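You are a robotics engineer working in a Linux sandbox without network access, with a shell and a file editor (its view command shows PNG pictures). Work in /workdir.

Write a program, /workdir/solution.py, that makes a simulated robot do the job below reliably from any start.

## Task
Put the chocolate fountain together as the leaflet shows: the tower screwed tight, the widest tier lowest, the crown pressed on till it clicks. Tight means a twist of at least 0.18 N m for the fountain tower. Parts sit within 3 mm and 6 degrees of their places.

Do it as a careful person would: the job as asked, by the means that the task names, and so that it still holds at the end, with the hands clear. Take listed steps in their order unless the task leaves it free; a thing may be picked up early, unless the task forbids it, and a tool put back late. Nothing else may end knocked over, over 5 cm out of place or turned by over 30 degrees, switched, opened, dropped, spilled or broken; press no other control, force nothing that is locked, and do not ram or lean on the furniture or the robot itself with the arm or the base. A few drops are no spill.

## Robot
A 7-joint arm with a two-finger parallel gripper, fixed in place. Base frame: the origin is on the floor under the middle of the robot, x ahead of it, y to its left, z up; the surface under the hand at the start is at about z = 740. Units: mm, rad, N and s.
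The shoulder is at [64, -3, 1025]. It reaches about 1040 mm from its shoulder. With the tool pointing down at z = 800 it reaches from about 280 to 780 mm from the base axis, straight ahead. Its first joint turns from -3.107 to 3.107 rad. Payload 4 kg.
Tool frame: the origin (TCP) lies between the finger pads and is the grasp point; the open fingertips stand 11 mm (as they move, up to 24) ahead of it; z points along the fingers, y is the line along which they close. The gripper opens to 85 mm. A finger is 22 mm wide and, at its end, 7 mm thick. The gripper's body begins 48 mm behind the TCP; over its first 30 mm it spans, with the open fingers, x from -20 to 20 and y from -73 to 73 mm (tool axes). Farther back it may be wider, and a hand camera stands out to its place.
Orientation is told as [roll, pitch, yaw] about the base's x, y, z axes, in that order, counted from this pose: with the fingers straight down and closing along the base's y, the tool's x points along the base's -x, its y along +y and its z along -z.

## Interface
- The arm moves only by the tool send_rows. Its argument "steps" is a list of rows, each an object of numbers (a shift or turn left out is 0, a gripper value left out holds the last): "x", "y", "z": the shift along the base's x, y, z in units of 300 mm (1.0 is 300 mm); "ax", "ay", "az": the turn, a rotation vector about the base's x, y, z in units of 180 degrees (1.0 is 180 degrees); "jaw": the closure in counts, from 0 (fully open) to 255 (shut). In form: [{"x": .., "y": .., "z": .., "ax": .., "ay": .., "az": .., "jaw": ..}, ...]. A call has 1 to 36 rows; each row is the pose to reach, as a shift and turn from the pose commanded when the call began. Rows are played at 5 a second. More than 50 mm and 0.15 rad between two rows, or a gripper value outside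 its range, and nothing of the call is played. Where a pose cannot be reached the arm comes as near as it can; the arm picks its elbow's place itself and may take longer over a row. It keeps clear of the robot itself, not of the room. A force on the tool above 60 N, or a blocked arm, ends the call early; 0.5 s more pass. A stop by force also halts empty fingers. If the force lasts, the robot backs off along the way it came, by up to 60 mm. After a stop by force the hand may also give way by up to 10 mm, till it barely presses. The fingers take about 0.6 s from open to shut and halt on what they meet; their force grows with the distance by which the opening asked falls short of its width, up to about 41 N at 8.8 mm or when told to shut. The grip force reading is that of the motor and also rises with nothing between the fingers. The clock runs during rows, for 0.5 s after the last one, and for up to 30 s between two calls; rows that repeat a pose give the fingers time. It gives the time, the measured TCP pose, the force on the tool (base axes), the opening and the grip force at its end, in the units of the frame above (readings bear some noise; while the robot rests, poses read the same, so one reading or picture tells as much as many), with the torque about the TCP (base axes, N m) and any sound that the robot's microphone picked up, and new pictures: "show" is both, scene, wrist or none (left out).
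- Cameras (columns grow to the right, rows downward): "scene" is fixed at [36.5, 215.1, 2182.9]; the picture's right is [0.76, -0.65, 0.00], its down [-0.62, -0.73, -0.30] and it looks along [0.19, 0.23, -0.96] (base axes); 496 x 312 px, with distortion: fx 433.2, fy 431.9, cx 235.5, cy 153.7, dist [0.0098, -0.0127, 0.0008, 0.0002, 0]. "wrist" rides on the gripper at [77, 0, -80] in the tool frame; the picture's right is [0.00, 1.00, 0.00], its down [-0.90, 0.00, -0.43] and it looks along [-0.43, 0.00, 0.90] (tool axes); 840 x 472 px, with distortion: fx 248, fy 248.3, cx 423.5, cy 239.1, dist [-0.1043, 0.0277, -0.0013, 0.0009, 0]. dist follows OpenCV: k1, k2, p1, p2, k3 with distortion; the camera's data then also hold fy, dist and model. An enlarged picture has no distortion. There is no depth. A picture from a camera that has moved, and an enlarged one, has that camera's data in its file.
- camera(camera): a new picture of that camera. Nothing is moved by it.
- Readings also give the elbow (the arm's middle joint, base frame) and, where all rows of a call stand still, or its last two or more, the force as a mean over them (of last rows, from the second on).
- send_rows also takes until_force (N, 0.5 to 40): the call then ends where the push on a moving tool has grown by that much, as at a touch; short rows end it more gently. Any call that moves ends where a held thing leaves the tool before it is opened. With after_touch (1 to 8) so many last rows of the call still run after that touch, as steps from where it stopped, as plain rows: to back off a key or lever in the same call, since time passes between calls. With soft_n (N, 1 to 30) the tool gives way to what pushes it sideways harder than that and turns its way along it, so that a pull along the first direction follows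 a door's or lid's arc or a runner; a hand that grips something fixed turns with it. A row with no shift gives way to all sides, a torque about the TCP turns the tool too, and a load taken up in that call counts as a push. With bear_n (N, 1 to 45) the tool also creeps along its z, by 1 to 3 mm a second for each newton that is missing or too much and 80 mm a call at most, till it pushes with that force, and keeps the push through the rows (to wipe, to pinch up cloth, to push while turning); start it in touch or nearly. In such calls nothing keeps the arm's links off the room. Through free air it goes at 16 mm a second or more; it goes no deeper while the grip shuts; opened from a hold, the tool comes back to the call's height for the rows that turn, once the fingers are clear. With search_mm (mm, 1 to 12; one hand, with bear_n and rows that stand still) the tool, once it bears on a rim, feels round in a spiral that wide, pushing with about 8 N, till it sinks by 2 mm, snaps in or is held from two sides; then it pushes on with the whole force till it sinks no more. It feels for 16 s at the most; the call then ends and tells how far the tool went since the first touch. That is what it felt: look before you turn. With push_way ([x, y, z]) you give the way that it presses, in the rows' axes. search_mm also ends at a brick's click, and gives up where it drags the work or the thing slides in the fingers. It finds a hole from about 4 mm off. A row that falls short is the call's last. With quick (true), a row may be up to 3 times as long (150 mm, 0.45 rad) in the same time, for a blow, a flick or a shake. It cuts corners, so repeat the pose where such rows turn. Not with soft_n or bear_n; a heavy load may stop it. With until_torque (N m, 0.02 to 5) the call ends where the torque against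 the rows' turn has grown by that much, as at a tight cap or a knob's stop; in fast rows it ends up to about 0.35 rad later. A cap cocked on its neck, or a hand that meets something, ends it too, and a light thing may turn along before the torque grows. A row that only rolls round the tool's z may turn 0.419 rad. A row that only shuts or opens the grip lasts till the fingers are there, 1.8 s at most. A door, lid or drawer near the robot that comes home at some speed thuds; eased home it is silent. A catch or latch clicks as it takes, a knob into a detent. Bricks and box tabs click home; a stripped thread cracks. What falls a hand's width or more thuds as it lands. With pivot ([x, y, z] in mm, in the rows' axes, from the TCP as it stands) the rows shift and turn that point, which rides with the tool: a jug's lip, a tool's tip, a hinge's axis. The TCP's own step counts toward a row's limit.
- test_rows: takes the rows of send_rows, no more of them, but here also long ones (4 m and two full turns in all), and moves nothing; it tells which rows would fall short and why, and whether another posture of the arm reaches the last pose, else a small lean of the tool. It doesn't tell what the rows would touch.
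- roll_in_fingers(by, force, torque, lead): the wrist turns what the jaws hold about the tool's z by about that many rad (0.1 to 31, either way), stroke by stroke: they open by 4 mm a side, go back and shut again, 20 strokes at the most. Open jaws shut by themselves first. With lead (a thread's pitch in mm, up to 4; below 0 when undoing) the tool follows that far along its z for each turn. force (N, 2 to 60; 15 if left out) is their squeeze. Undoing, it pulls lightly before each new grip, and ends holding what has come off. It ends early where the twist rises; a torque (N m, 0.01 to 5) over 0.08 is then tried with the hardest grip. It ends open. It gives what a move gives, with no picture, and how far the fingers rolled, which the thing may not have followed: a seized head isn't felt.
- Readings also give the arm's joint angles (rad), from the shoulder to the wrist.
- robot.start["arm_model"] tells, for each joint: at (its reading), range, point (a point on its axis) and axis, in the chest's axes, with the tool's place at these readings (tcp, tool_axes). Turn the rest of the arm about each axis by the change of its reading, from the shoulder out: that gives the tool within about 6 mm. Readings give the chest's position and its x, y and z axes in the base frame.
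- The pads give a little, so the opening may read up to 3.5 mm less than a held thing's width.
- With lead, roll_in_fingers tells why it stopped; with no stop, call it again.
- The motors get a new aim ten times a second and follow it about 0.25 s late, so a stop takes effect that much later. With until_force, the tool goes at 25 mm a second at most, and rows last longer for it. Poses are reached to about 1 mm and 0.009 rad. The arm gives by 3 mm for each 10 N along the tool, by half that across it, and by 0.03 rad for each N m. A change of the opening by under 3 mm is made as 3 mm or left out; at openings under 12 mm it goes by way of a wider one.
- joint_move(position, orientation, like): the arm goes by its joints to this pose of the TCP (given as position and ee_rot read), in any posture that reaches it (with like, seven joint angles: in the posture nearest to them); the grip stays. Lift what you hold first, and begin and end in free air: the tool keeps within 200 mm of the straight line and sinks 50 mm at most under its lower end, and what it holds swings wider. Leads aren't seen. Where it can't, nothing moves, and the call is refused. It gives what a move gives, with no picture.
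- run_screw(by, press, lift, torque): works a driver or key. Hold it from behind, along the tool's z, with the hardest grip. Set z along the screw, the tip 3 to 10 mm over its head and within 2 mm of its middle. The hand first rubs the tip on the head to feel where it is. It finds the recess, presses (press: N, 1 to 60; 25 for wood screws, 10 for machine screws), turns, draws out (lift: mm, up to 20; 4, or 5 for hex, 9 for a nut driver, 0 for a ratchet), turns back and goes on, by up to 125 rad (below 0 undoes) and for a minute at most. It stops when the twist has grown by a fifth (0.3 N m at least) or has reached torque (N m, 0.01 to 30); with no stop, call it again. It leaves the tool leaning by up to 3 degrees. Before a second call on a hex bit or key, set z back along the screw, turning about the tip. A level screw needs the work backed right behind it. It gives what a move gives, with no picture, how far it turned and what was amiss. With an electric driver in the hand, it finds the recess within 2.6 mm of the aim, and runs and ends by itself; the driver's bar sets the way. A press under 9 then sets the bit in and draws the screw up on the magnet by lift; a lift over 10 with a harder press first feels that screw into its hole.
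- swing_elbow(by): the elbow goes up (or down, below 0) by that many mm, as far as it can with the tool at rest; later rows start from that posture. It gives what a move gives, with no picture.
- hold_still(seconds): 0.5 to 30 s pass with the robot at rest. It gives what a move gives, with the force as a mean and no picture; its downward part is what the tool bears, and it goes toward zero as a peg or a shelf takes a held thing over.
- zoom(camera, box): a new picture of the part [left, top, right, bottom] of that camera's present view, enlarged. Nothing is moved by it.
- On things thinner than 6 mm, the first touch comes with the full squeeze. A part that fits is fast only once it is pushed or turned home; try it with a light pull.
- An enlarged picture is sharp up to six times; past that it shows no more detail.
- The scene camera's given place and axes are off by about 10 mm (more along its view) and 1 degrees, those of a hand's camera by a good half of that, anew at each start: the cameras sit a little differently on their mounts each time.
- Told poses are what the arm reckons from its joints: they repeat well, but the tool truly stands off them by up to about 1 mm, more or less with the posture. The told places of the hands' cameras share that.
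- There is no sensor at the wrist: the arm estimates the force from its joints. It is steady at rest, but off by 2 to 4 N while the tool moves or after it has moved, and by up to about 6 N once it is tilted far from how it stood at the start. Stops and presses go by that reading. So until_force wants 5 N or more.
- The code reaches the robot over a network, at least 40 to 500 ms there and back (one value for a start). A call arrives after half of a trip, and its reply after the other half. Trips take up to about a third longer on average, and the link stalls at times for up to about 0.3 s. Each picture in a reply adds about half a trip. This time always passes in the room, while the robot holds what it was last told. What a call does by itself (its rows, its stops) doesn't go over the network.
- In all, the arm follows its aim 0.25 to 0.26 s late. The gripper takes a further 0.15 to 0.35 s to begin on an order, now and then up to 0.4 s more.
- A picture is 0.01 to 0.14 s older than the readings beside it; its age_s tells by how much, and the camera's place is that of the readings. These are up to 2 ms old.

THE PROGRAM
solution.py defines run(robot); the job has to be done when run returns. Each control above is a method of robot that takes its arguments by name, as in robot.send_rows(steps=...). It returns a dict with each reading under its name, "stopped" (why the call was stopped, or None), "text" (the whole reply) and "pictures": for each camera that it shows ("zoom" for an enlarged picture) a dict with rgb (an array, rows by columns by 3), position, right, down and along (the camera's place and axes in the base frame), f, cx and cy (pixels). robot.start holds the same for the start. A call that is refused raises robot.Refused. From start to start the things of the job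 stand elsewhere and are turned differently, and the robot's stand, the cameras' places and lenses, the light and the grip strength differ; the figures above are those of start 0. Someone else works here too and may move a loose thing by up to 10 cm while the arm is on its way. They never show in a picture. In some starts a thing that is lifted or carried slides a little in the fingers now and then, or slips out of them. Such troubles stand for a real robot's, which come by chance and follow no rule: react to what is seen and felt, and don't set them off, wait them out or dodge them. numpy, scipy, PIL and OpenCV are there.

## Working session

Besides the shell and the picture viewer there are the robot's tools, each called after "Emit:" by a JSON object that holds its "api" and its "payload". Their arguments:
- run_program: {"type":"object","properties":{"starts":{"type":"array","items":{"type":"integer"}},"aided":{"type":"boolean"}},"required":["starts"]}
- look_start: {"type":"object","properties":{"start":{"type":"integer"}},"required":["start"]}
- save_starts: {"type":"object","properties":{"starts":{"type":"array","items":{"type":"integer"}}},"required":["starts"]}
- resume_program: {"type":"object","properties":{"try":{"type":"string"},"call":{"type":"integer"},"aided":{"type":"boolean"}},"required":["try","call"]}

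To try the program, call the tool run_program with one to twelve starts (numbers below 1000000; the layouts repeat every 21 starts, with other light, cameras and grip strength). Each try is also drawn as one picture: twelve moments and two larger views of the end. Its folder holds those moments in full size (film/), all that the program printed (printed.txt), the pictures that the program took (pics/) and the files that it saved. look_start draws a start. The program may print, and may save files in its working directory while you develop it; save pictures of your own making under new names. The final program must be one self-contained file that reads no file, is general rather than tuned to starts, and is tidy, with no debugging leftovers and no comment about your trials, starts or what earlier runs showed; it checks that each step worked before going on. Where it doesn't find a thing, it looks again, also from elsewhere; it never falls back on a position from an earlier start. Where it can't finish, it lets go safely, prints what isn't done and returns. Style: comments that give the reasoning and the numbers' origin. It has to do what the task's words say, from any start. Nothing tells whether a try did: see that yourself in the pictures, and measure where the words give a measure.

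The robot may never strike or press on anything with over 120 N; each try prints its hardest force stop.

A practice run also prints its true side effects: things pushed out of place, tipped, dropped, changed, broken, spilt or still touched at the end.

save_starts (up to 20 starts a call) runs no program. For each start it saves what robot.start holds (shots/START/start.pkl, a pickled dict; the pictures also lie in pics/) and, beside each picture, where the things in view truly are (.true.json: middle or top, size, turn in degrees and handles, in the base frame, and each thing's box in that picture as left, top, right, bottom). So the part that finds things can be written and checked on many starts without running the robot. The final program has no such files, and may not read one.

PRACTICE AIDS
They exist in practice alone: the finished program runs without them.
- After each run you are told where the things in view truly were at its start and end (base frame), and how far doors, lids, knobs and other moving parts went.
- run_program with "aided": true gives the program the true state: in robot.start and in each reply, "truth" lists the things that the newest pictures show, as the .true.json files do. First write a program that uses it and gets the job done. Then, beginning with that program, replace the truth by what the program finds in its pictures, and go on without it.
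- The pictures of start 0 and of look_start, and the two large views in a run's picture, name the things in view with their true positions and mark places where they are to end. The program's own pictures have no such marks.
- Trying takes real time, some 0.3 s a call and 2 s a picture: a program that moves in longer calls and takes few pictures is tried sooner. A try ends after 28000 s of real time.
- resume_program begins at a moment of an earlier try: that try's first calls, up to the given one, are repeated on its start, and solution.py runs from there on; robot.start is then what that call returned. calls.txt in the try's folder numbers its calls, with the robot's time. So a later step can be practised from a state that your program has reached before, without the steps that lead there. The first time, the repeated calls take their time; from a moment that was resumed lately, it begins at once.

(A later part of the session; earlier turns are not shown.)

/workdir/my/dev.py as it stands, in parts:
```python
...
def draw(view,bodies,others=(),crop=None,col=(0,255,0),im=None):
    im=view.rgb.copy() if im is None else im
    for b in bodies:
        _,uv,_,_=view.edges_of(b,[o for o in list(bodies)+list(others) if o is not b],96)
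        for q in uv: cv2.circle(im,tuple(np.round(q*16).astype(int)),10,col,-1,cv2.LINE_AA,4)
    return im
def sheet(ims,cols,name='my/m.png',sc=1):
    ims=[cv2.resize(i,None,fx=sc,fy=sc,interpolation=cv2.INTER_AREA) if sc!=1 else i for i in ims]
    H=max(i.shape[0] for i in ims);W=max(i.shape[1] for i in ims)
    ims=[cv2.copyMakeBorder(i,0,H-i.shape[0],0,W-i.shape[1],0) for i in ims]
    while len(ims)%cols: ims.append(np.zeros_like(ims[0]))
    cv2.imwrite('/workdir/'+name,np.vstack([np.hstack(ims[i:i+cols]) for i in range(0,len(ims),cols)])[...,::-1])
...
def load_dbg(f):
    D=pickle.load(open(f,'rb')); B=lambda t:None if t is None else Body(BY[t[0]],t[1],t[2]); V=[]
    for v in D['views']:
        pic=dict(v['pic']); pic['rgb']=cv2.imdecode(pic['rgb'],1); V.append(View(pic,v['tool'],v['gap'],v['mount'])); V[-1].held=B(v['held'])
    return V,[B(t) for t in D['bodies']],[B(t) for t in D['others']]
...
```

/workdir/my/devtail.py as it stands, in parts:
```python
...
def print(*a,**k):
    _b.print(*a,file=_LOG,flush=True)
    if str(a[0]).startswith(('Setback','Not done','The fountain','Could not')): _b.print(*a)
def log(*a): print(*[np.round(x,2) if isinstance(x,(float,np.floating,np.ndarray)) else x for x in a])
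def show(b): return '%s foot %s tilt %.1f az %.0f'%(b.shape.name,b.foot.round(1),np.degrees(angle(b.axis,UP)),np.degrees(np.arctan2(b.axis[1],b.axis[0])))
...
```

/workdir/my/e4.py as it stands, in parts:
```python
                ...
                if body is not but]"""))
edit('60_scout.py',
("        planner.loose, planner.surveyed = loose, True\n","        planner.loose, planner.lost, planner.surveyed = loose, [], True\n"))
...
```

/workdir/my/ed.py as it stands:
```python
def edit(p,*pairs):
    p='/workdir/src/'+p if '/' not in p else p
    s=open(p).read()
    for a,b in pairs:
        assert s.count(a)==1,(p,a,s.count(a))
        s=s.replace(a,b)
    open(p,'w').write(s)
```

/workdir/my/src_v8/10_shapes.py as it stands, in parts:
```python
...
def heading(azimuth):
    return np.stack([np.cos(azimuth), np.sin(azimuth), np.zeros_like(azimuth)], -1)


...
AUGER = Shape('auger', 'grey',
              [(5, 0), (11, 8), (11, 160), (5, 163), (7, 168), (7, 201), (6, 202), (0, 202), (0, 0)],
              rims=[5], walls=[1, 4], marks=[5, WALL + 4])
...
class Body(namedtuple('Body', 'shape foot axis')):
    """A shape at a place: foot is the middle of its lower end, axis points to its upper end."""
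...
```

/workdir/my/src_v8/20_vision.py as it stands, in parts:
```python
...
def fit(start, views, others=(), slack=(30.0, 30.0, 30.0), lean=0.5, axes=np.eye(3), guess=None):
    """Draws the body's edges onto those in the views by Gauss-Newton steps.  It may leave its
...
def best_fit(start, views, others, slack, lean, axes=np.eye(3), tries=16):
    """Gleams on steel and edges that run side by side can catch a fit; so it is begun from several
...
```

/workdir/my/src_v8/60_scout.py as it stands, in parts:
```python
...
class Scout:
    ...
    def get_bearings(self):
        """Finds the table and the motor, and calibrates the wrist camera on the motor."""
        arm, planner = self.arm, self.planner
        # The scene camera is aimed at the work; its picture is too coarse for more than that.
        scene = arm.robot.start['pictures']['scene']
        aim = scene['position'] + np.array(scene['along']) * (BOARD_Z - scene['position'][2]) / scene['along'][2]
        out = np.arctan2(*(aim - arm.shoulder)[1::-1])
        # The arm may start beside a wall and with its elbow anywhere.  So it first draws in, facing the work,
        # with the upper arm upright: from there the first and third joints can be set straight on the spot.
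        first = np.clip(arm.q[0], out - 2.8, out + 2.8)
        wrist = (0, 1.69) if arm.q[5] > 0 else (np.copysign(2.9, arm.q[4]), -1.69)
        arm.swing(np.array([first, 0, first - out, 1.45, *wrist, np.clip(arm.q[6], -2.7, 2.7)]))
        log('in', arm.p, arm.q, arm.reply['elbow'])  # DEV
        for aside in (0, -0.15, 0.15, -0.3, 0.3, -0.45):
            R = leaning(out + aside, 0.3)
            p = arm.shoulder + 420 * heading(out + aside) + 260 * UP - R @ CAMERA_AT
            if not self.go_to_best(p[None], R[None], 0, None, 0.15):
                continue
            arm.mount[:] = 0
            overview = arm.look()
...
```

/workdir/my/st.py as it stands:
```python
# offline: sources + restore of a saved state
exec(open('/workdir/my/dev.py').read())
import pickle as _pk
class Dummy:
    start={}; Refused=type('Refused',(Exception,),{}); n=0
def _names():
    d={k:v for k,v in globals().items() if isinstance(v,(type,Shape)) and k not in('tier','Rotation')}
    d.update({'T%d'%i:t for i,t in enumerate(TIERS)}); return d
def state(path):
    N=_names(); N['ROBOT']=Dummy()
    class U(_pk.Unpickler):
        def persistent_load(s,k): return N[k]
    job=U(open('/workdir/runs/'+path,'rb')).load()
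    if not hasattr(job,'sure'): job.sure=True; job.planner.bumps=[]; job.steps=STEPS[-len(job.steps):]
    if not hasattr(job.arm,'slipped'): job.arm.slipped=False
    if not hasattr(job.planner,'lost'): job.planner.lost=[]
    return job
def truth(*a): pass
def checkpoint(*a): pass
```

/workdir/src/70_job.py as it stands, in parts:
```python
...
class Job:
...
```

```bash
cd /workdir; python3 my/mont.py my/m.png 2 0.8 0 runs/043_start85/dbg/039_take0.jpg runs/043_start85/dbg/038_survey0.jpg runs/043_start85/dbg/038_survey1.jpg runs/043_start85/dbg/041_take0.jpg; cat src/20_vision.py
```

```text
# ------------------------------------------------------------------- pictures and fitting

class View:
    """An enlarged picture (these have no distortion).  For the wrist camera it also holds the
    tool's pose and the error of the camera's mount: a shift and a turn in the tool's axes."""

    def __init__(self, picture, tool=None, gap=85.0, mount=None):
        self.rgb, self.tool, self.gap = picture['rgb'], tool, gap
        self.told_eye = np.array(picture['position'], float)
        self.told_axes = Rotation.from_matrix([picture[k] for k in ('right', 'down', 'along')]).as_matrix()
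        self.f, self.centre = picture['f'], np.array([picture['cx'], picture['cy']])
        self.mount = np.zeros(6) if mount is None else mount
        # Logarithms make an edge count alike in light and in shade.
        self.log = cv2.GaussianBlur(np.log(self.rgb.astype(np.float32) + 24), (0, 0), 1.0)
        self.edge_cache = {}
        self.held = None       # a part in the fingers, which hides others
        self.berth = 1.5       # mm round the fingers that count as hidden too

    @classmethod
    def planned(cls, p, R, gap, mount=None):
        """A blank view, at a third of the size, that tells what the camera would see from a pose."""
        right, down, along = CAMERA_AXES @ R.T
        return cls(dict(rgb=np.zeros((148, 280, 3)), position=p + R @ CAMERA_AT, right=right, down=down, along=along,
                        f=83.0, cx=140.0, cy=74.0), (p, R), gap, mount)

    @property
    def eye(self):
        return self.told_eye if self.tool is None else self.told_eye + self.tool[1] @ self.mount[:3]

    @property
    def axes(self):
        return self.told_axes if self.tool is None else self.told_axes @ turn(self.tool[1] @ self.mount[3:]).T

    def pixel(self, points):
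        c = (points - self.eye) @ self.axes.T
        return self.centre + self.f * c[..., :2] / np.maximum(c[..., 2:], 1.0)

    def ray(self, pixel):
        xy = (np.asarray(pixel, float) - self.centre) / self.f
        return unit(np.concatenate([xy, np.ones_like(xy[..., :1])], -1) @ self.axes)

    def on_level(self, pixel, z):
        ray = self.ray(pixel)
        return self.eye + ray * (z - self.eye[2]) / np.minimum(ray[..., 2:], -0.05)

    def scale(self, point):
        """Pixels per mm at that point."""
        return self.f / max((point - self.eye) @ self.axes[2], 30.0)

    def shows(self, points, border=4):
        """Which points are inside the picture and not behind the fingers."""
        uv = self.pixel(points)
        seen = ((uv > border) & (uv < np.array(self.rgb.shape[1::-1]) - 1 - border)).all(-1)
        seen &= (points - self.eye) @ self.axes[2] > 20
        if self.tool is not None:
            p, R = self.tool
            eye, d = (self.eye - p) @ R, (points - self.eye) @ R
            boxes = finger_boxes(self.gap) + np.array([[-self.berth], [self.berth]])
            t = (boxes - eye)[None] / np.where(np.abs(d) < 1e-9, 1e-9, d)[:, None, None]
            near, far = t.min(2).max(-1), t.max(2).min(-1)
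            seen &= ~((near < far) & (near < 1) & (far > 0)).any(1)
        return seen

    def edges_of(self, body, others=(), count=48):
        """The body's edges in this picture: points, pixels, normals and edge labels."""
        points, tangents, labels = body.outline(self.eye, count)
        seen = self.shows(points)
        for other in [*others, self.held]:
            if other is not None and seen.any():
                seen[seen] = ~other.hides(points[seen], self.eye)
        points, tangents = points[seen], tangents[seen]
        uv = self.pixel(points)
        t = unit(self.pixel(points + 0.1 * tangents) - uv)
        return points, uv, t[:, ::-1] * [-1, 1], labels[seen]

    def span(self, body, others=()):
        """Over how many pixels the body's edges spread."""
        uv = self.edges_of(body, others)[1]
        return np.linalg.norm(np.ptp(uv, axis=0)) if len(uv) else 0.0

    def find_steps(self, uv, normals, reach):
        """Offset and strength of the best colour step along each normal, within reach pixels."""
        s = np.arange(-reach - 1, reach + 2)
        line = uv[:, None] + normals[:, None] * s[:, None]
        aside = normals[:, None, ::-1] * [-1, 1]
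        colour = sum(cv2.remap(self.log, (line + k * aside).astype(np.float32), None, cv2.INTER_LINEAR,
                               borderMode=cv2.BORDER_REPLICATE) for k in (-2, 0, 2)) / 3
        step = np.linalg.norm(colour[:, 2:] - colour[:, :-2], axis=2)
        a, b, c = step[:, :-2], step[:, 1:-1], step[:, 2:]
        merit = np.sqrt(b) * ((b >= a) & (b >= c)) * np.exp(-0.5 * (s[2:-2] / (0.6 * reach)) ** 2)
        i, j = np.arange(len(uv)), merit.argmax(1)
        a, b, c = a[i, j], b[i, j], c[i, j]
        offset = s[2:-2][j] + np.clip(0.5 * (a - c) / np.minimum(a - 2 * b + c, -1e-6), -1, 1)
        return offset, np.where(merit[i, j] > 0, b, 0)

    def edge_maps(self, shrink):
        """For eight directions: how much more the colour changes across than along."""
        if shrink not in self.edge_cache:
            small = cv2.resize(self.log, None, fx=1 / shrink, fy=1 / shrink, interpolation=cv2.INTER_AREA)
            gx, gy = cv2.Sobel(small, -1, 1, 0) / 4, cv2.Sobel(small, -1, 0, 1) / 4
            rise = [np.linalg.norm(gx * np.cos(t) + gy * np.sin(t), axis=2) for t in np.arange(8) * np.pi / 8]
            maps = [np.maximum(rise[k] - rise[(k + 4) % 8], 0) for k in range(8)]
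            self.edge_cache[shrink] = np.array([cv2.GaussianBlur(m / (m + 0.15), (0, 0), 0.7) for m in maps],
                                               np.float32)
        return self.edge_cache[shrink]


def direction_bins(normals):
    return np.round(np.arctan2(normals[..., 1], normals[..., 0]) * 8 / np.pi).astype(int) % 8


def slide(body, view, reach, others=(), level=True):
    """Shifts the body by up to reach mm to where its edges match the picture best; it keeps its
    height if level, else its distance.  Gives the match (0..1) and the shifted body."""
    scale = view.scale(body.middle)
    shrink = int(np.clip(round(scale * max(0.8, body.shape.size / 70)), 1, 8))
    maps = view.edge_maps(shrink)
    _, uv, normals, _ = view.edges_of(body, others)
    if len(uv) < 12:
        return 0.0, body
    n = int(reach * scale / shrink) + 1
    total = np.zeros((2 * n + 1, 2 * n + 1), np.float32)
    for (x, y), k in zip(np.round((uv + 0.5) / shrink - 0.5).astype(int), direction_bins(normals)):
        x0, y0 = max(x - n, 0), max(y - n, 0)
        patch = maps[k, y0:y + n + 1, x0:x + n + 1]
        total[y0 - y + n:y0 - y + n + patch.shape[0], x0 - x + n:x0 - x + n + patch.shape[1]] += patch
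    y, x = np.unravel_index(total.argmax(), total.shape)
    pixel = view.pixel(body.middle) + shrink * np.array([x - n, y - n])
    middle = (view.on_level(pixel, body.middle[2]) if level
              else view.eye + view.ray(pixel) * np.linalg.norm(body.middle - view.eye))
    return float(total.max()) / len(uv), body._replace(foot=body.foot + middle - body.middle)


POSE_JITTER, AIM_JITTER = 0.4, 0.002     # mm and rad; poses are told to about 1 mm at worst


class Fit(namedtuple('Fit', 'body match marks shown weight')):
    """match: the share of the edges in view that was found; marks: that of the marks alone; shown: the
    share of the outline that the best view shows; weight: the inverse covariance of place and lean."""

    @property
    def merit(self):
        """How sure it is that this very part is there: a few edges, or those that it shares with
        its like, may match by chance."""
        return min(self.match, (self.match + 2 * self.marks) / 3) * min(2 * self.shown, 1)


def fit(start, views, others=(), slack=(30.0, 30.0, 30.0), lean=0.5, axes=np.eye(3), guess=None):
    """Draws the body's edges onto those in the views by Gauss-Newton steps.  It may leave its
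    place by about slack (mm, along the columns of axes) and its axis by about lean (rad)."""
    body = guess or start
    prior = np.zeros((6, 6))
    prior[:3, :3] = axes @ np.diag(1 / np.square(slack)) @ axes.T
    prior[3:, 3:] = axes @ np.diag(np.ones(3) / np.square(lean)) @ axes.T
    jitter = [np.zeros(2) for _ in views]      # pixels: the arm's told pose is a little off in each view
    for within in (3.0, 3.0, 1.8, 1.8, 1.2, 1.0, 0.8, 0.8, 0.8):      # mm
        weight, pull, found, follow = np.zeros((6, 6)), np.zeros(6), {}, {}
        for k, view in enumerate(views):
            points, uv, normals, labels = view.edges_of(body, others, 72)
            if len(uv) < 8:
                continue
            scale = view.scale(body.middle)
            pixels = max(int(within * scale), 2) + 1
            offset, strength = view.find_steps(uv + jitter[k], normals, pixels)
            c = (points - view.eye) @ view.axes.T
            grad = view.f / c[:, 2:] * np.c_[normals, -(normals * c[:, :2]).sum(1) / c[:, 2]] @ view.axes
            J = np.c_[grad, np.cross(points - body.middle, grad)]
            # An edge point is good to about a pixel, and neighbours share their errors.
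            w = 0.3 * strength / (strength + 0.1) / (1 + (offset / (0.3 * pixels)) ** 2) / max(1, scale / 4) ** 2
            weight += J.T @ (J * w[:, None])
            pull += J.T @ (w * offset)
            if len(views) > 1:
                stiff = 1 / ((POSE_JITTER * scale) ** 2 + (AIM_JITTER * view.f) ** 2)
                mixed = J.T @ (normals * w[:, None])
                give = np.linalg.inv(normals.T @ (normals * w[:, None]) + stiff * np.eye(2))
                own = normals.T @ (w * offset) - stiff * jitter[k]
                weight -= mixed @ give @ mixed.T
                pull -= mixed @ give @ own
                follow[k] = give @ own, give @ mixed.T
            tolerance = max(1.0, 0.4 * scale)
            found[view] = np.clip(strength / 0.06 - 0.3, 0, 1) * np.exp(-0.5 * (offset / tolerance) ** 2), labels
        if not found:
            return Fit(start, 0.0, 0.0, 0.0, weight)
        drift = np.r_[body.middle - start.middle, np.cross(start.axis, body.axis)]
        spin = np.r_[0, 0, 0, body.axis]                        # turning about the axis shows nothing
        step = np.linalg.solve(weight + prior + 1e9 * np.outer(spin, spin), pull - prior @ drift)
        for k, (own, shared) in follow.items():
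            jitter[k] += own - shared @ step
        axis = turn(step[3:]) @ body.axis
        body = Body(body.shape, body.middle + step[:3] - axis * body.shape.height / 2, axis)
    view = max(found, key=lambda v: len(found[v][0]))
    shown = len(found[view][0]) / len(body.outline(view.eye, 72)[0])
    found, labels = np.hstack(list(found.values()))
    marks = np.isin(labels, body.shape.marks)
    return Fit(body, found.mean(), found[marks].mean() if marks.sum() > 3 else found.mean(), shown, weight)


def best_fit(start, views, others, slack, lean, axes=np.eye(3), tries=16):
    """Gleams on steel and edges that run side by side can catch a fit; so it is begun from several
    poses, drawn round the expected one and round the best so far."""
    draw = np.random.default_rng(0).standard_normal

    def merit(seen):
        drift = np.r_[(seen.body.middle - start.middle) @ axes / slack,
                      np.cross(start.axis, seen.body.axis) @ axes / lean]
        return seen.match - 0.01 * drift @ drift

    best = fit(start, views, others, slack, lean, axes)
    for k in range(tries):
        if best.match > 0.9:
            break
        base, spread = (best.body, 0.5) if k % 2 else (start, min(k / 4, 1))
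        axis = turn(spread * axes @ (draw(3) * lean)) @ base.axis
        guess = Body(base.shape, base.middle + spread * axes @ (draw(3) * slack) - axis * base.shape.height / 2, axis)
        guess = slide(guess, views[k // 2 % len(views)], 2 * max(slack), others, level=False)[1]
        best = max(best, fit(start, views, others, slack, lean, axes, guess), key=merit)
    return best


def calibrate(motor, views):
    """Finds the error of the wrist camera's mount from views of the motor out of several
    directions: with the right mount they all put it at one place on the board.  Sets the mount,
    which the views share, and gives the motor and by how much the views still disagree."""
    mount, misfit = views[0].mount, np.inf
    for reach in (25, 8, 2):
        sightings = []
        for view in views:
            tries = [slide(motor._replace(foot=motor.foot + d * view.axes[2]), view, reach, level=False)
                     for d in np.linspace(-reach, reach, 9)]
            seen = fit(max(tries, key=lambda t: t[0])[1], [view], lean=0.01)
            if seen.match > 0.5:
                spread = np.linalg.inv(seen.weight[:3, :3] + 1e-3 * np.eye(3)) + 0.3 ** 2 * np.eye(3)
                sightings.append((view, view.axes @ (seen.body.middle - view.eye),
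                                  np.linalg.cholesky(np.linalg.inv(view.axes @ spread @ view.axes.T)).T))
        if len(sightings) < (2 if reach > 2 else 4):
            return motor, np.inf

        def errors(x):
            mount[:] = x[:6]
            middle = np.r_[x[6:], motor.middle[2]]
            return np.concatenate([w @ (view.axes @ (middle - view.eye) - c) for view, c, w in sightings]
                                  + [x[:3] / 8, x[3:6] / 0.012])       # the told errors of the mount

        x = least_squares(errors, np.r_[mount, motor.foot[:2]], x_scale=[1, 1, 1, .003, .003, .003, 1, 1]).x
        misfit = np.abs(errors(x)[:-6]).max()
        motor = motor._replace(foot=np.r_[x[6:], motor.foot[2]])
    return motor, misfit
```

View /workdir/my/m.png

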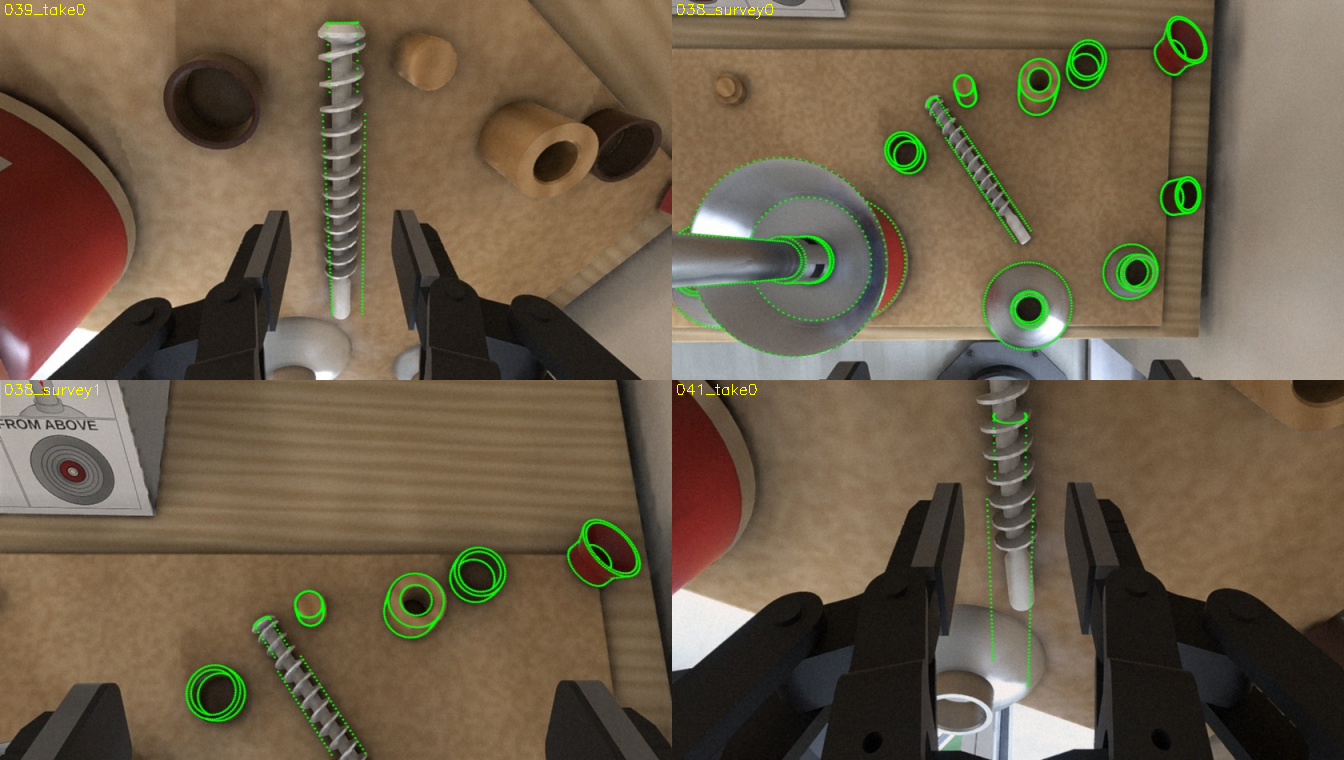

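```bash
cd /workdir; cat > my/t_aug2.py <<'EOF'
exec(open('/workdir/my/st.py').read())
for n in (38,40,42,44):
    V,B,O=load_dbg('/workdir/runs/043_start85/dbg/%03d_survey.pkl'%n)
    known=[b for b in B if b.shape is not AUGER]
    for sgn in (1,-1):
        ax=sgn*heading(np.radians(79))
        b=Body(AUGER,np.array([415,426,763.])-101*ax,ax)
        f=fit(b,V,known,(3,3,2),0.03); g=best_fit(b,V,known,(5,5,3),0.04,tries=8)
        print(n,sgn,show(f.body),'%.2f %.2f %.2f'%(f.match,f.marks,f.merit),'|',show(g.body),'%.2f %.2f %.2f'%(g.match,g.marks,g.merit))
V,B,O=load_dbg('/workdir/runs/043_start85/dbg/039_take.pkl')
ims=[]
for sgn in (1,-1):
    ax=sgn*heading(np.radians(79))
    b=Body(AUGER,np.array([415,426,763.])-101*ax,ax)
    g=best_fit(b,V,O,(4,4,2),0.05)
    print(sgn,show(g.body),'%.2f %.2f %.2f'%(g.match,g.marks,g.merit))
    im=draw(V[0],[g.body],O); ims.append(cv2.resize(im[:420,330:520],None,fx=2.2,fy=2.2,interpolation=cv2.INTER_CUBIC))
ims.append(cv2.resize(V[0].rgb[:420,330:520],None,fx=2.2,fy=2.2,interpolation=cv2.INTER_CUBIC))
sheet(ims,3)
EOF
python3 my/t_aug2.py
```

```text
38 1 auger foot [395.1 328.8 763.2] tilt 90.5 az 79 0.54 0.60 0.54 | auger foot [395.8 329.  762.9] tilt 91.1 az 80 0.58 0.63 0.58
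38 -1 auger foot [432.3 524.  765.6] tilt 91.5 az -101 0.55 0.90 0.55 | auger foot [432.1 523.8 761. ] tilt 89.7 az -101 0.59 0.91 0.59
40 1 auger foot [395.3 328.8 763.2] tilt 90.6 az 79 0.57 0.67 0.57 | auger foot [395.  328.9 760.7] tilt 90.0 az 79 0.60 0.66 0.60
40 -1 auger foot [432.5 524.  766. ] tilt 91.7 az -101 0.54 0.90 0.54 | auger foot [432.5 523.8 766.5] tilt 91.5 az -101 0.54 0.88 0.54
42 1 auger foot [394.9 328.7 761.4] tilt 90.0 az 79 0.58 0.63 0.58 | auger foot [395.1 328.8 761.1] tilt 90.0 az 79 0.60 0.64 0.60
42 -1 auger foot [432.4 523.8 761.4] tilt 89.9 az -101 0.61 0.91 0.61 | auger foot [432.4 523.7 761.1] tilt 89.9 az -101 0.61 0.92 0.61
44 1 auger foot [395.2 328.9 762.4] tilt 90.4 az 79 0.56 0.61 0.56 | auger foot [396.1 329.1 763.2] tilt 91.3 az 80 0.59 0.66 0.59
44 -1 auger foot [432.5 523.8 764.1] tilt 90.8 az -101 0.54 0.94 0.54 | auger foot [432.3 523.6 761.1] tilt 89.8 az -101 0.56 0.91 0.56
1 auger foot [393.  330.6 764.1] tilt 90.5 az 78 0.54 0.61 0.54
-1 auger foot [434.3 524.7 764. ] tilt 90.4 az -101 0.76 0.99 0.76
```

View /workdir/my/m.png

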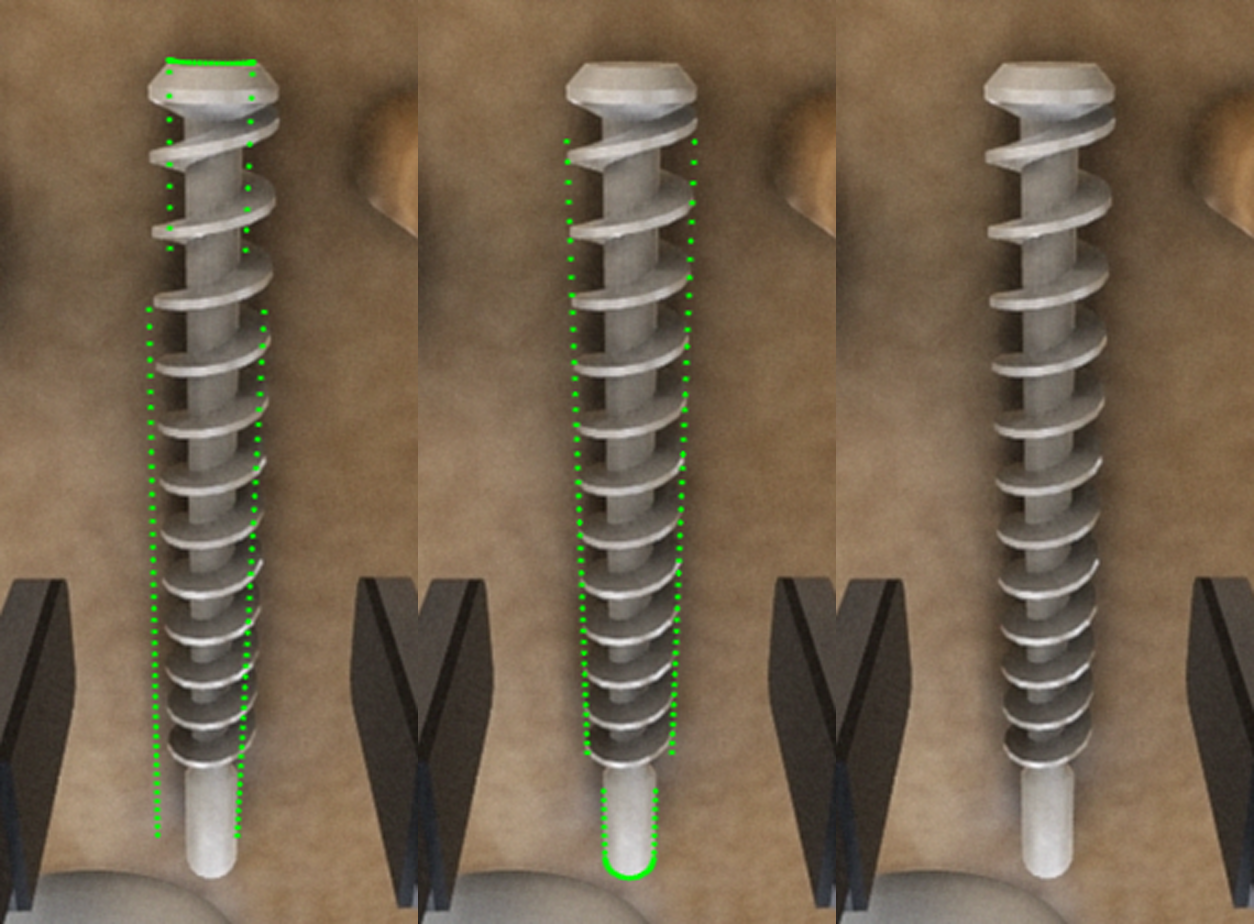

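```bash
cd /workdir/my; cat > e2.py <<'EOF'
from ed import edit
edit('20_vision.py',
("""        return min(self.match, (self.match + 2 * self.marks) / 3) * min(2 * self.shown, 1)
""","""        most = self.match + 0.15 * (self.body.shape is AUGER)       # its flights make no unbroken edge
        return min(most, (self.match + 2 * self.marks) / 3) * min(2 * self.shown, 1)
"""))
EOF
python3 e2.py; cd ..; cat my/rb.py; cat my/bench.py | head -60; grep -n "\.merit" src/*.py | grep -v DEV
```

```text
# rummage bench: rb.py RUN_start[:round] ...   uses the first full survey after the last drop
exec(open('/workdir/my/bench.py').read())
def case(d,what=""):
    L=lines(d); k=max(i for i,l in enumerate(L) if l.startswith("LANDED") and re.search(what,l)); m=re.match(r'LANDED (.*?) \[(.*?)\] .* tilt (\d+)',L[k]); T=(np.array(eval(m[2])),int(m[3])); sh=SHAPES[m[1]]
    P=[]
    for l in L[k:]:
        m=re.search(r'dbg (\d+) survey',l)
        if m: P.append(m[1])
        m=re.match(r'== checkpoint (\d+)',l)
        if m and P: return sh,T,P,int(m[1])
if __name__=='__main__':
  for a in sys.argv[1:]:
    d,r,what=(a.split(":")+["",""])[:3]; sh,T,P,n=case(d,what); p=P[int(r or -1)]
    V,B,_=load_dbg('/workdir/runs/%s/dbg/%s_survey.pkl'%(d,p)); pl=state('%s/state_%03d.pkl'%(d,n)).planner
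    known=[b for b in B if not (b.shape is sh and np.linalg.norm(b.middle-T[0])<20)]+pl.bench.fixtures()[2:]
    S=Search(V,pl.bench,known); t=time.time(); F=S.rummage(sh); M,A,me=S.cands
    dd=np.linalg.norm(M-T[0],axis=1); e=np.abs(np.degrees(np.arccos(A[:,2]))-T[1]); ok=(dd<12)&(e<15)
    print(d,sh.name,T,len(V),'views %.0fs'%(time.time()-t),len(M),'true cand', 'none' if not ok.any() else '%.2f rank %d'%(me[ok].max(),(me>me[ok].max()).sum()))
    print('   ',' | '.join('%.2f>%.2f c%.2f t%.0f E%.0f'%(s,f.merit,S.share(sh.colour,f.body.skin()[None,:3000])[0],np.degrees(angle(f.body.axis,UP)),np.linalg.norm(f.body.middle-T[0])) for s,f in sorted(zip(S.scores,F),key=lambda x:-x[1].merit)[:6]))
    f=max(F,key=lambda f:f.merit); sheet([draw(v,[f.body],known) for v in V],3,'my/r_%s.png'%d,0.6)
# the finder on all saved surveys of a run: bench.py RUN [starts]
exec(open('/workdir/my/st.py').read())
import re,json
ORDER=[BOWL,RING,CROWN]+TIERS+[AUGER,TOWER,SLEEVE]
def truths(d,s):
    T=[]
    for k in ('scene','wrist'): T+=[(t['name'],np.array(t['centre']),t['tilt']) for t in json.load(open(f'/workdir/shots/{s%21}/pics/000_{k}.true.json'))['things']]
    for l in lines(d):
        m=re.match(r'  TRUTH (.*?) \[(.*?)\] .* tilt (\d+)',l)
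        if m: T.append((m[1],np.array(eval(m[2])),int(m[3])))
    return [(SHAPES[n],c,t) for n,c,t in T if n in SHAPES]
def lines(d):
    f='/workdir/runs/%s/log.txt'%d
    return open(f if os.path.exists(f) else f[:-7]+'printed.txt').read().splitlines()
def cases(d):
    """(pkl, following state) of each survey round"""
    out=[];pend=[]
    for l in lines(d):
        m=re.search(r'dbg (\d+) survey',l)
        if m: pend.append(m[1])
        m=re.match(r'== checkpoint (\d+)',l)
        if m: out+=[(p,int(m[1])) for p in pend]; pend=[]
    return out
def setup(d,p,n,cache={}):
    V,B,_=load_dbg('/workdir/runs/%s/dbg/%s_survey.pkl'%(d,p)); job=state('%s/state_%03d.pkl'%(d,n)); pl=job.planner
    if d not in cache:
        board=find_board(V,pl.bench.table); cache[d]=pl.bench._replace(board=board)
    return V,cache[d],pl.built,[st.shape for st in job.steps]
def report(S,F,wanted,T):
    out=[]
    for sh in ORDER:
        c=[f for f in F if f.body.shape is sh]; nm=sh.name.replace(' tier','').split()[-1]
        out+=[nm+' MISSING']*(wanted.count(sh)-len(c))
        for f in c:
            e=min([np.linalg.norm(f.body.middle-c) for s,c,t in T if s is sh]+[999])
            out.append('%s %.2f'%(nm,S.merit(f))+(' E%.0f'%e if e>5 else '')+(' az%.0f'%np.degrees(np.arctan2(f.body.axis[1],f.body.axis[0])) if sh is TOWER else ''))
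    return ', '.join(out)
if __name__=='__main__' and len(sys.argv)>1 and sys.argv[0].endswith('bench.py'):
    for a in sys.argv[2:]:
        s=int(a.split(':')[0]); d='%s_start%d'%(sys.argv[1],s); T=truths(d,s); C=cases(d)
        setup(d,*C[0])
        for p,n in C:
            if ':' in a and p not in a.split(':')[1].split(',') or ':' not in a and p!=C[0][0]: continue
            V,bench,built,wanted=setup(d,p,n); t=time.time()
            S=Search(V,bench,built+bench.fixtures()[:2]); F=[]
            for sh in ORDER:
                if sh in wanted: F+=S.find(sh,[UP,*heading(np.arange(24*(sh is TOWER))*np.pi/24)],wanted.count(sh))
            print(s,p,len(V),'%.0fs'%(time.time()-t),report(S,F,wanted,T),flush=True)
            sheet([draw(v,S.known) for v in V],2 if len(V)<5 else 3,'my/b_%d_%s.png'%(s,p),1 if len(V)<5 else 0.66)
src/30_finding.py:268:            if seen.shown < 0.5 or seen.merit > 0.35:
src/30_finding.py:298:            fits.append(best_fit(max(fits, key=self.merit).body, self.views, self.known, (5, 5, 3), 0.04, tries=8))
src/30_finding.py:301:        found = self.keep([seen for seen in fits if self.merit(seen) > least + 0.13], number, self.stands_apart)
src/30_finding.py:303:            odd = [seen for seen in map(self.tinted, self.rummage(shape)) if self.merit(seen) > least + 0.13]
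src/30_finding.py:305:        return found + self.keep([seen for seen in fits if seen.merit > least], number - len(found), self.stands_apart)
src/30_finding.py:310:        for seen in sorted(fits, key=lambda f: -self.merit(f)):
src/30_finding.py:388:        return seen.merit if not repeats(seen.body, self.misses) else 0.3 * seen.merit
src/70_job.py:389:                fits.append(best_fit(max(fits, key=lambda f: f.merit).body, views, planner.built, (3, 3, 5), 0.25))
src/70_job.py:391:            seen, least = max(fits, key=lambda f: f.merit), 0.72 if step.shape is SLEEVE else 0.55
```

```bash
cd /workdir; for s in 82 85 91; do echo == $s; grep -n -m12 -E "REFUSED|SWING|^in |Setback|^table|no way" runs/043_start$s/log.txt | cut -c1-200; done; grep -l "REFUSED" runs/04[23]_*/log.txt runs/038_*/log.txt; head -5 runs/043_start82/calls.txt | cut -c1-400
```

```text
== 82
2:REFUSED [-1.73 -0.28 -1.91  1.52 -0.27  1.71 -2.48] [-1.69  0.   -2.8   1.45  0.    1.69 -2.53]
3:Setback: the arm fell short on its way (None).
7:in [ 175.3  286.7 1174.4] [-1.65 -0.   -2.76  1.45  0.    1.7  -2.54] [42.9, 4.9, 1445.9]
8:REFUSED [-1.65 -0.   -2.76  1.45  0.    1.7  -2.54] [-0.96 -0.02 -2.07  1.47  0.    1.62 -1.91]
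9:table 0.12 [333.17 509.47 752.  ] -44.42 [455. 270.] motor [(array([330.8, 534.2, 752. ]), array([0., 0., 1.]))]
246:Setback: practice drop of the spacer sleeve.
297:Setback: practice drop of the narrow tier.
373:Setback: practice drop of the narrowest tier.
423:Setback: practice drop of the crown.
== 85
2:REFUSED [-1.8  -0.24 -2.07  1.5  -0.23  1.72 -2.56] [-1.64  0.   -2.8   1.45  0.    1.69 -2.54]
3:Setback: the arm fell short on its way (None).
7:REFUSED [-1.69 -0.05 -2.65  1.46 -0.05  1.7  -2.55] [-1.64  0.   -2.8   1.45  0.    1.69 -2.55]
8:Setback: the arm fell short on its way (None).
12:REFUSED [-1.86 -0.03 -2.9   1.46 -0.02  1.69 -2.56] [-1.64  0.   -2.8   1.45  0.    1.69 -2.56]
13:in [ 177.9  287.9 1167. ] [-1.83 -0.02 -2.91  1.45 -0.02  1.7  -2.55] [45.0, 14.1, 1445.0]
14:table 0.11 [332.2  603.36 752.  ] -44.58 [461. 270.] motor [(array([222.03, 488.69, 752.  ]), array([0., 0., 1.]))]
45:Setback: practice drop of the bowl.
172:Setback: practice drop of the auger.
185:Setback: the auger is no longer where it was.
198:Setback: the auger is no longer where it was.
211:Setback: the auger is no longer where it was.
== 91
2:REFUSED [-1.9  -0.24 -2.08  1.5  -0.23  1.72 -2.38] [-1.65  0.   -2.8   1.45  0.    1.69 -2.35]
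3:Setback: the arm fell short on its way (None).
7:in [ 164.9  290.2 1174.4] [-1.49 -0.   -2.64  1.45  0.    1.69 -2.35] [42.1, 2.8, 1445.9]
8:table 0.11 [298.48 480.17 752.  ] -45.32 [467. 270.] motor [(array([216.86, 426.19, 752.  ]), array([0., 0., 1.]))]
215:Setback: practice drop of the wide tier.
runs/042_start68/log.txt
runs/042_start74/log.txt
runs/042_start75/log.txt
runs/042_start76/log.txt
runs/042_start77/log.txt
runs/043_start82/log.txt
runs/043_start85/log.txt
runs/043_start86/log.txt
runs/043_start88/log.txt
runs/043_start89/log.txt
runs/043_start91/log.txt
runs/043_start92/log.txt
runs/038_start46/log.txt
runs/038_start47/log.txt
runs/038_start50/log.txt
runs/038_start53/log.txt
runs/038_start54/log.txt
1 2.4 s joint_move
2 10.4 s send_rows
3 10.6 s camera
4 12.1 s joint_move
5 19.2 s send_rows
```

```bash
cd /workdir; for d in runs/04[23]_* runs/038_*; do echo "== $d $(grep -m1 -n '^in ' $d/log.txt | cut -c1-120)"; grep -n -E "REFUSED|SWING|fell short" $d/log.txt | cut -c1-160; done | grep -B1 -E "REFUSED|SWING|fell" | head -90; sed -n 1,8p runs/043_start85/log.txt | cut -c1-200
```

```text
== runs/042_start68 2:in [ 206.6  265.1 1174.7] [ 0.17 -0.   -0.87  1.45 -0.01  1.69  2.5 ] [54.9, -8.9, 1446.2]
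338:REFUSED [ 0.9   0.36 -1.05  1.55 -1.14 -1.02  0.86] [ 0.81  0.34 -0.7   1.71 -0.48 -1.04  0.33]
--
== runs/042_start72 2:in [ 349.4   89.6 1173.5] [-0.78  0.   -1.05  1.45  0.    1.69  2.39] [51.2, -3.0, 1446.1]
270:  SWING [ 0.48  0.56  0.02  1.99 -1.81 -1.19  0.62] [ 0.5   0.56  0.04  1.99 -1.82 -1.17  0.62] the held thing left the tool; the commanded pose is now the 
271:Setback: the arm fell short on its way (the held thing left the tool; the commanded pose is now the measured one).
338:  SWING [ 1.05  0.44  0.    1.44 -2.12 -1.56  1.22] [ 1.23  0.93 -0.03  1.45 -1.84 -1.15  0.88] the held thing left the tool; the commanded pose is now the 
339:Setback: the arm fell short on its way (the held thing left the tool; the commanded pose is now the measured one).
== runs/042_start73 2:in [ 179.   284.9 1174.7] [ 1.01 -0.   -0.16  1.45 -0.    1.69  2.26] [63.0, -5.9, 1445.8]
305:  SWING [ 1.25  0.49 -0.03  1.89  1.44 -0.94 -0.85] [ 1.38  0.74 -0.06  1.92  1.1  -0.79 -0.47] the held thing left the tool; the commanded pose is now the 
306:Setback: the arm fell short on its way (the held thing left the tool; the commanded pose is now the measured one).
== runs/042_start74 2:in [ 296.1  207.8 1174.4] [ 0.76  0.    0.05  1.44 -0.    1.69  2.33] [64.9, -3.0, 1446.1]
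228:REFUSED [ 1.28  0.36 -0.54  1.61 -1.94 -1.83  1.04] [ 0.97  0.45 -0.43  1.72 -1.17 -1.69  0.8 ]
229:REFUSED [ 1.08  0.43 -0.27  1.72 -1.21 -1.63  0.77] [ 0.66  0.54 -0.32  1.83 -0.4  -1.54  0.55]
== runs/042_start75 2:in [ 232.1  258.1 1174.3] [ 0.85 -0.   -0.13  1.45  0.    1.69  2.38] [63.0, -4.9, 1445.9]
230:REFUSED [ 1.3   0.37 -0.53  1.58 -1.95 -1.85  1.05] [ 0.99  0.46 -0.43  1.69 -1.18 -1.7   0.8 ]
231:REFUSED [ 1.1   0.44 -0.26  1.69 -1.23 -1.64  0.78] [ 0.68  0.55 -0.32  1.8  -0.41 -1.55  0.55]
== runs/042_start76 2:in [ 201.   266.7 1173.6] [-0.8  -0.   -1.83  1.45  0.    1.69  2.56] [44.9, -4.2, 1446.1]
191:REFUSED [ 0.76  0.44 -0.77  2.01 -1.34 -1.65  0.54] [ 0.52  0.57 -0.53  2.1  -0.55 -1.45  0.34]
== runs/042_start77 2:in [ 154.6  299.8 1174.4] [ 1.32  0.    0.06  1.45 -0.    1.69  1.73] [65.0, -1.1, 1445.9]
362:REFUSED [ 0.93  0.39 -1.04  1.47 -1.18 -0.82  1.02] [ 0.86  0.35 -0.69  1.62 -0.43 -0.87  0.39]
--
== runs/043_start82 7:in [ 175.3  286.7 1174.4] [-1.65 -0.   -2.76  1.45  0.    1.7  -2.54] [42.9, 4.9, 1445.9]
2:REFUSED [-1.73 -0.28 -1.91  1.52 -0.27  1.71 -2.48] [-1.69  0.   -2.8   1.45  0.    1.69 -2.53]
3:Setback: the arm fell short on its way (None).
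8:REFUSED [-1.65 -0.   -2.76  1.45  0.    1.7  -2.54] [-0.96 -0.02 -2.07  1.47  0.    1.62 -1.91]
--
== runs/043_start85 13:in [ 177.9  287.9 1167. ] [-1.83 -0.02 -2.91  1.45 -0.02  1.7  -2.55] [45.0, 14.1, 1445.0]
2:REFUSED [-1.8  -0.24 -2.07  1.5  -0.23  1.72 -2.56] [-1.64  0.   -2.8   1.45  0.    1.69 -2.54]
3:Setback: the arm fell short on its way (None).
7:REFUSED [-1.69 -0.05 -2.65  1.46 -0.05  1.7  -2.55] [-1.64  0.   -2.8   1.45  0.    1.69 -2.55]
8:Setback: the arm fell short on its way (None).
12:REFUSED [-1.86 -0.03 -2.9   1.46 -0.02  1.69 -2.56] [-1.64  0.   -2.8   1.45  0.    1.69 -2.56]
== runs/043_start86 2:in [ 193.   280.1 1174.3] [-1.5  -0.01 -2.54  1.44 -0.    1.69 -2.36] [42.1, 6.9, 1446.0]
3:REFUSED [-1.5  -0.01 -2.54  1.44 -0.    1.69 -2.36] [-0.86 -0.03 -1.91  1.46 -0.    1.62 -1.77]
174:REFUSED [ 0.36  0.21 -0.05  2.1   1.63 -1.21 -0.87] [ 0.65  0.41 -0.17  2.11  0.97 -1.3  -0.58]
--
== runs/043_start88 2:in [ 265.6  226.7 1174.6] [ 0.26 -0.   -0.56  1.45  0.    1.69  2.5 ] [56.9, -7.0, 1446.0]
226:REFUSED [ 1.33  0.53 -0.03  1.16 -2.18 -1.92  1.19] [ 0.96  0.61 -0.02  1.36 -1.39 -1.78  0.95]
227:REFUSED [ 1.11  0.61  0.25  1.37 -1.51 -1.66  0.93] [ 0.59  0.69 -0.02  1.57 -0.61 -1.64  0.7 ]
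238:  SWING [-0.35  0.57 -0.01  1.95  1.86 -1.37 -0.61] [-0.49  0.87 -0.03  2.09  1.78 -1.22 -0.18] the held thing left the tool; the commanded pose is now the 
239:Setback: the arm fell short on its way (the held thing left the tool; the commanded pose is now the measured one).
== runs/043_start89 2:in [ 230.4  254.  1173.7] [ 0.49 -0.01 -0.48  1.46 -0.    1.68  2.43] [56.8, -8.0, 1445.8]
334:REFUSED [ 0.44  0.62 -0.02  1.67  1.64 -1.57 -0.72] [ 0.55  0.68  0.01  1.83  0.98 -1.47 -0.54]
400:REFUSED [ 0.97  0.38 -1.07  1.34 -1.46 -1.12  1.11] [ 0.89  0.31 -0.71  1.57 -0.71 -0.99  0.45]
--
== runs/043_start91 7:in [ 164.9  290.2 1174.4] [-1.49 -0.   -2.64  1.45  0.    1.69 -2.35] [42.1, 2.8, 1445.9]
2:REFUSED [-1.9  -0.24 -2.08  1.5  -0.23  1.72 -2.38] [-1.65  0.   -2.8   1.45  0.    1.69 -2.35]
3:Setback: the arm fell short on its way (None).
== runs/043_start92 2:in [ 197.2  272.  1174. ] [ 0.47 -0.01 -0.62  1.46  0.    1.69  2.44] [57.0, -8.9, 1445.9]
90:REFUSED [ 0.36  0.84 -0.05  1.56 -1.13  1.74  1.95] [ 0.34  0.88  0.    1.79 -1.53  1.9   2.65]
99:REFUSED [ 0.51  0.71 -0.04  1.44 -0.94  1.56  1.95] [ 0.34  0.71  0.    1.78 -1.6   1.9   2.46]
--
== runs/038_start46 2:in [ 299.9  195.7 1174.3] [ 0.48 -0.   -0.2   1.45  0.    1.69  2.46] [59.8, -6.0, 1446.0]
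255:REFUSED [ 1.32  0.52 -0.04  1.15 -2.19 -1.92  1.22] [ 0.95  0.6  -0.03  1.35 -1.4  -1.78  0.96]
256:REFUSED [ 1.11  0.61  0.24  1.37 -1.52 -1.66  0.94] [ 0.58  0.68 -0.02  1.56 -0.61 -1.64  0.71]
== runs/038_start47 2:in [ 185.7  283.3 1174. ] [-1.49 -0.   -2.57  1.44 -0.    1.69 -2.46] [42.0, 5.0, 1446.1]
3:REFUSED [-1.49 -0.   -2.57  1.44 -0.    1.69 -2.46] [-0.85 -0.02 -1.92  1.47 -0.    1.61 -1.84]
--
== runs/038_start50 2:in [ 213.7  259.1 1173.6] [-0.39  0.01 -1.4   1.45  0.01  1.69  2.43] [52.9, -9.0, 1446.0]
98:REFUSED [ 0.35  0.84 -0.06  1.55 -1.11  1.74  1.95] [ 0.33  0.88  0.    1.78 -1.52  1.9   2.65]
107:REFUSED [ 0.51  0.72 -0.03  1.44 -0.94  1.57  1.95] [ 0.33  0.72  0.    1.76 -1.59  1.91  2.46]
--
== runs/038_start53 2:in [ 267.2  240.5 1174.3] [ 1.04  0.    0.18  1.44 -0.    1.69  1.84] [66.0, -0.0, 1446.0]
231:REFUSED [ 1.3   0.36 -0.52  1.6  -1.95 -1.84  1.03] [ 0.99  0.45 -0.42  1.71 -1.18 -1.69  0.79]
232:REFUSED [ 1.1   0.44 -0.26  1.71 -1.22 -1.63  0.77] [ 0.68  0.54 -0.32  1.83 -0.41 -1.55  0.54]
== runs/038_start54 2:in [ 250.3  236.3 1174.4] [ 0.03 -0.   -0.84  1.45 -0.    1.69  2.44] [54.1, -8.2, 1445.8]
228:REFUSED [ 1.3   0.38 -0.55  1.59 -1.93 -1.85  1.03] [ 0.99  0.47 -0.44  1.7  -1.17 -1.7   0.78]
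229:REFUSED [ 1.1   0.45 -0.28  1.7  -1.21 -1.64  0.75] [ 0.68  0.55 -0.33  1.81 -0.4  -1.55  0.54]
== checkpoint 0 bowl t=0 real 0
REFUSED [-1.8  -0.24 -2.07  1.5  -0.23  1.72 -2.56] [-1.64  0.   -2.8   1.45  0.    1.69 -2.54]
Setback: the arm fell short on its way (None).
  TRUTH fountain motor [221.0, 472.0, 806.0] [752.0, 860.0] tilt 0 yaw 143.0
  TRUTH fountain bowl [125.0, 779.0, 773.0] [752.0, 794.0] tilt 0 yaw -45.0
== checkpoint 4 bowl t=10 real 6
REFUSED [-1.69 -0.05 -2.65  1.46 -0.05  1.7  -2.55] [-1.64  0.   -2.8   1.45  0.    1.69 -2.55]
Setback: the arm fell short on its way (None).
```

```bash
cd /workdir/my; cat > e3.py <<'EOF'
from ed import edit
edit('60_scout.py',
("""        # with the upper arm upright: from there the first and third joints can be set straight on the spot.
        first = np.clip(arm.q[0], out - 2.8, out + 2.8)
""","""        # with the upper arm upright: from there the first and third joints can be set straight on the spot.
        facing = min(out, 0.8)          # further left, the forearm would be too close to the head on the mast
        first = np.clip(arm.q[0], facing - 2.8, facing + 2.8)
"""),
("first, 0, first - out, 1.45","first, 0, first - facing, 1.45"))
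EOF
python3 e3.py; cd ..; cat > my/short.py <<'EOF'

def _short(self):
    for k in range(4):
        try:
            self.scout.get_bearings(); print('Setback: none, fine', self.arm.reply['clock']); return
        except self.mishaps as t: print('Setback: %s'%t)
Job.run=_short
EOF
python3 my/build.py my/short.py; grep -h -A1 "checkpoint 0 " runs/0[34]*/log.txt | head -0; for d in runs/03[0-9]_* runs/04*; do python3 - "$d" <<'EOF'
import sys,re
d=sys.argv[1]
try:
    for l in open(d+'/log.txt'):
        if l.startswith('in '):
            q=[float(x) for x in re.findall(r'\[(.*?)\]',l)[1].split()]
            if abs(q[2])>2.0 or q[5]<0: print(d.split('/')[1],q[0],q[2],q[5],'az %.2f'%(q[0]-q[2]))
            break
except FileNotFoundError: pass
EOF
done | awk '{print $1,$2,$3,$4,$6}' | sed 's/^[0-9]*_//' | sort -u -k1,1 | head -30
```

```text
2137 lines
start34 -1.68 -2.46 1.52 0.78
start45 -1.68 -2.53 1.69 0.85
start47 -1.49 -2.57 1.69 1.08
start82 -1.65 -2.76 1.7 1.11
start85 -1.83 -2.91 1.7 1.08
start86 -1.5 -2.54 1.69 1.04
start91 -1.49 -2.64 1.69 1.15
```

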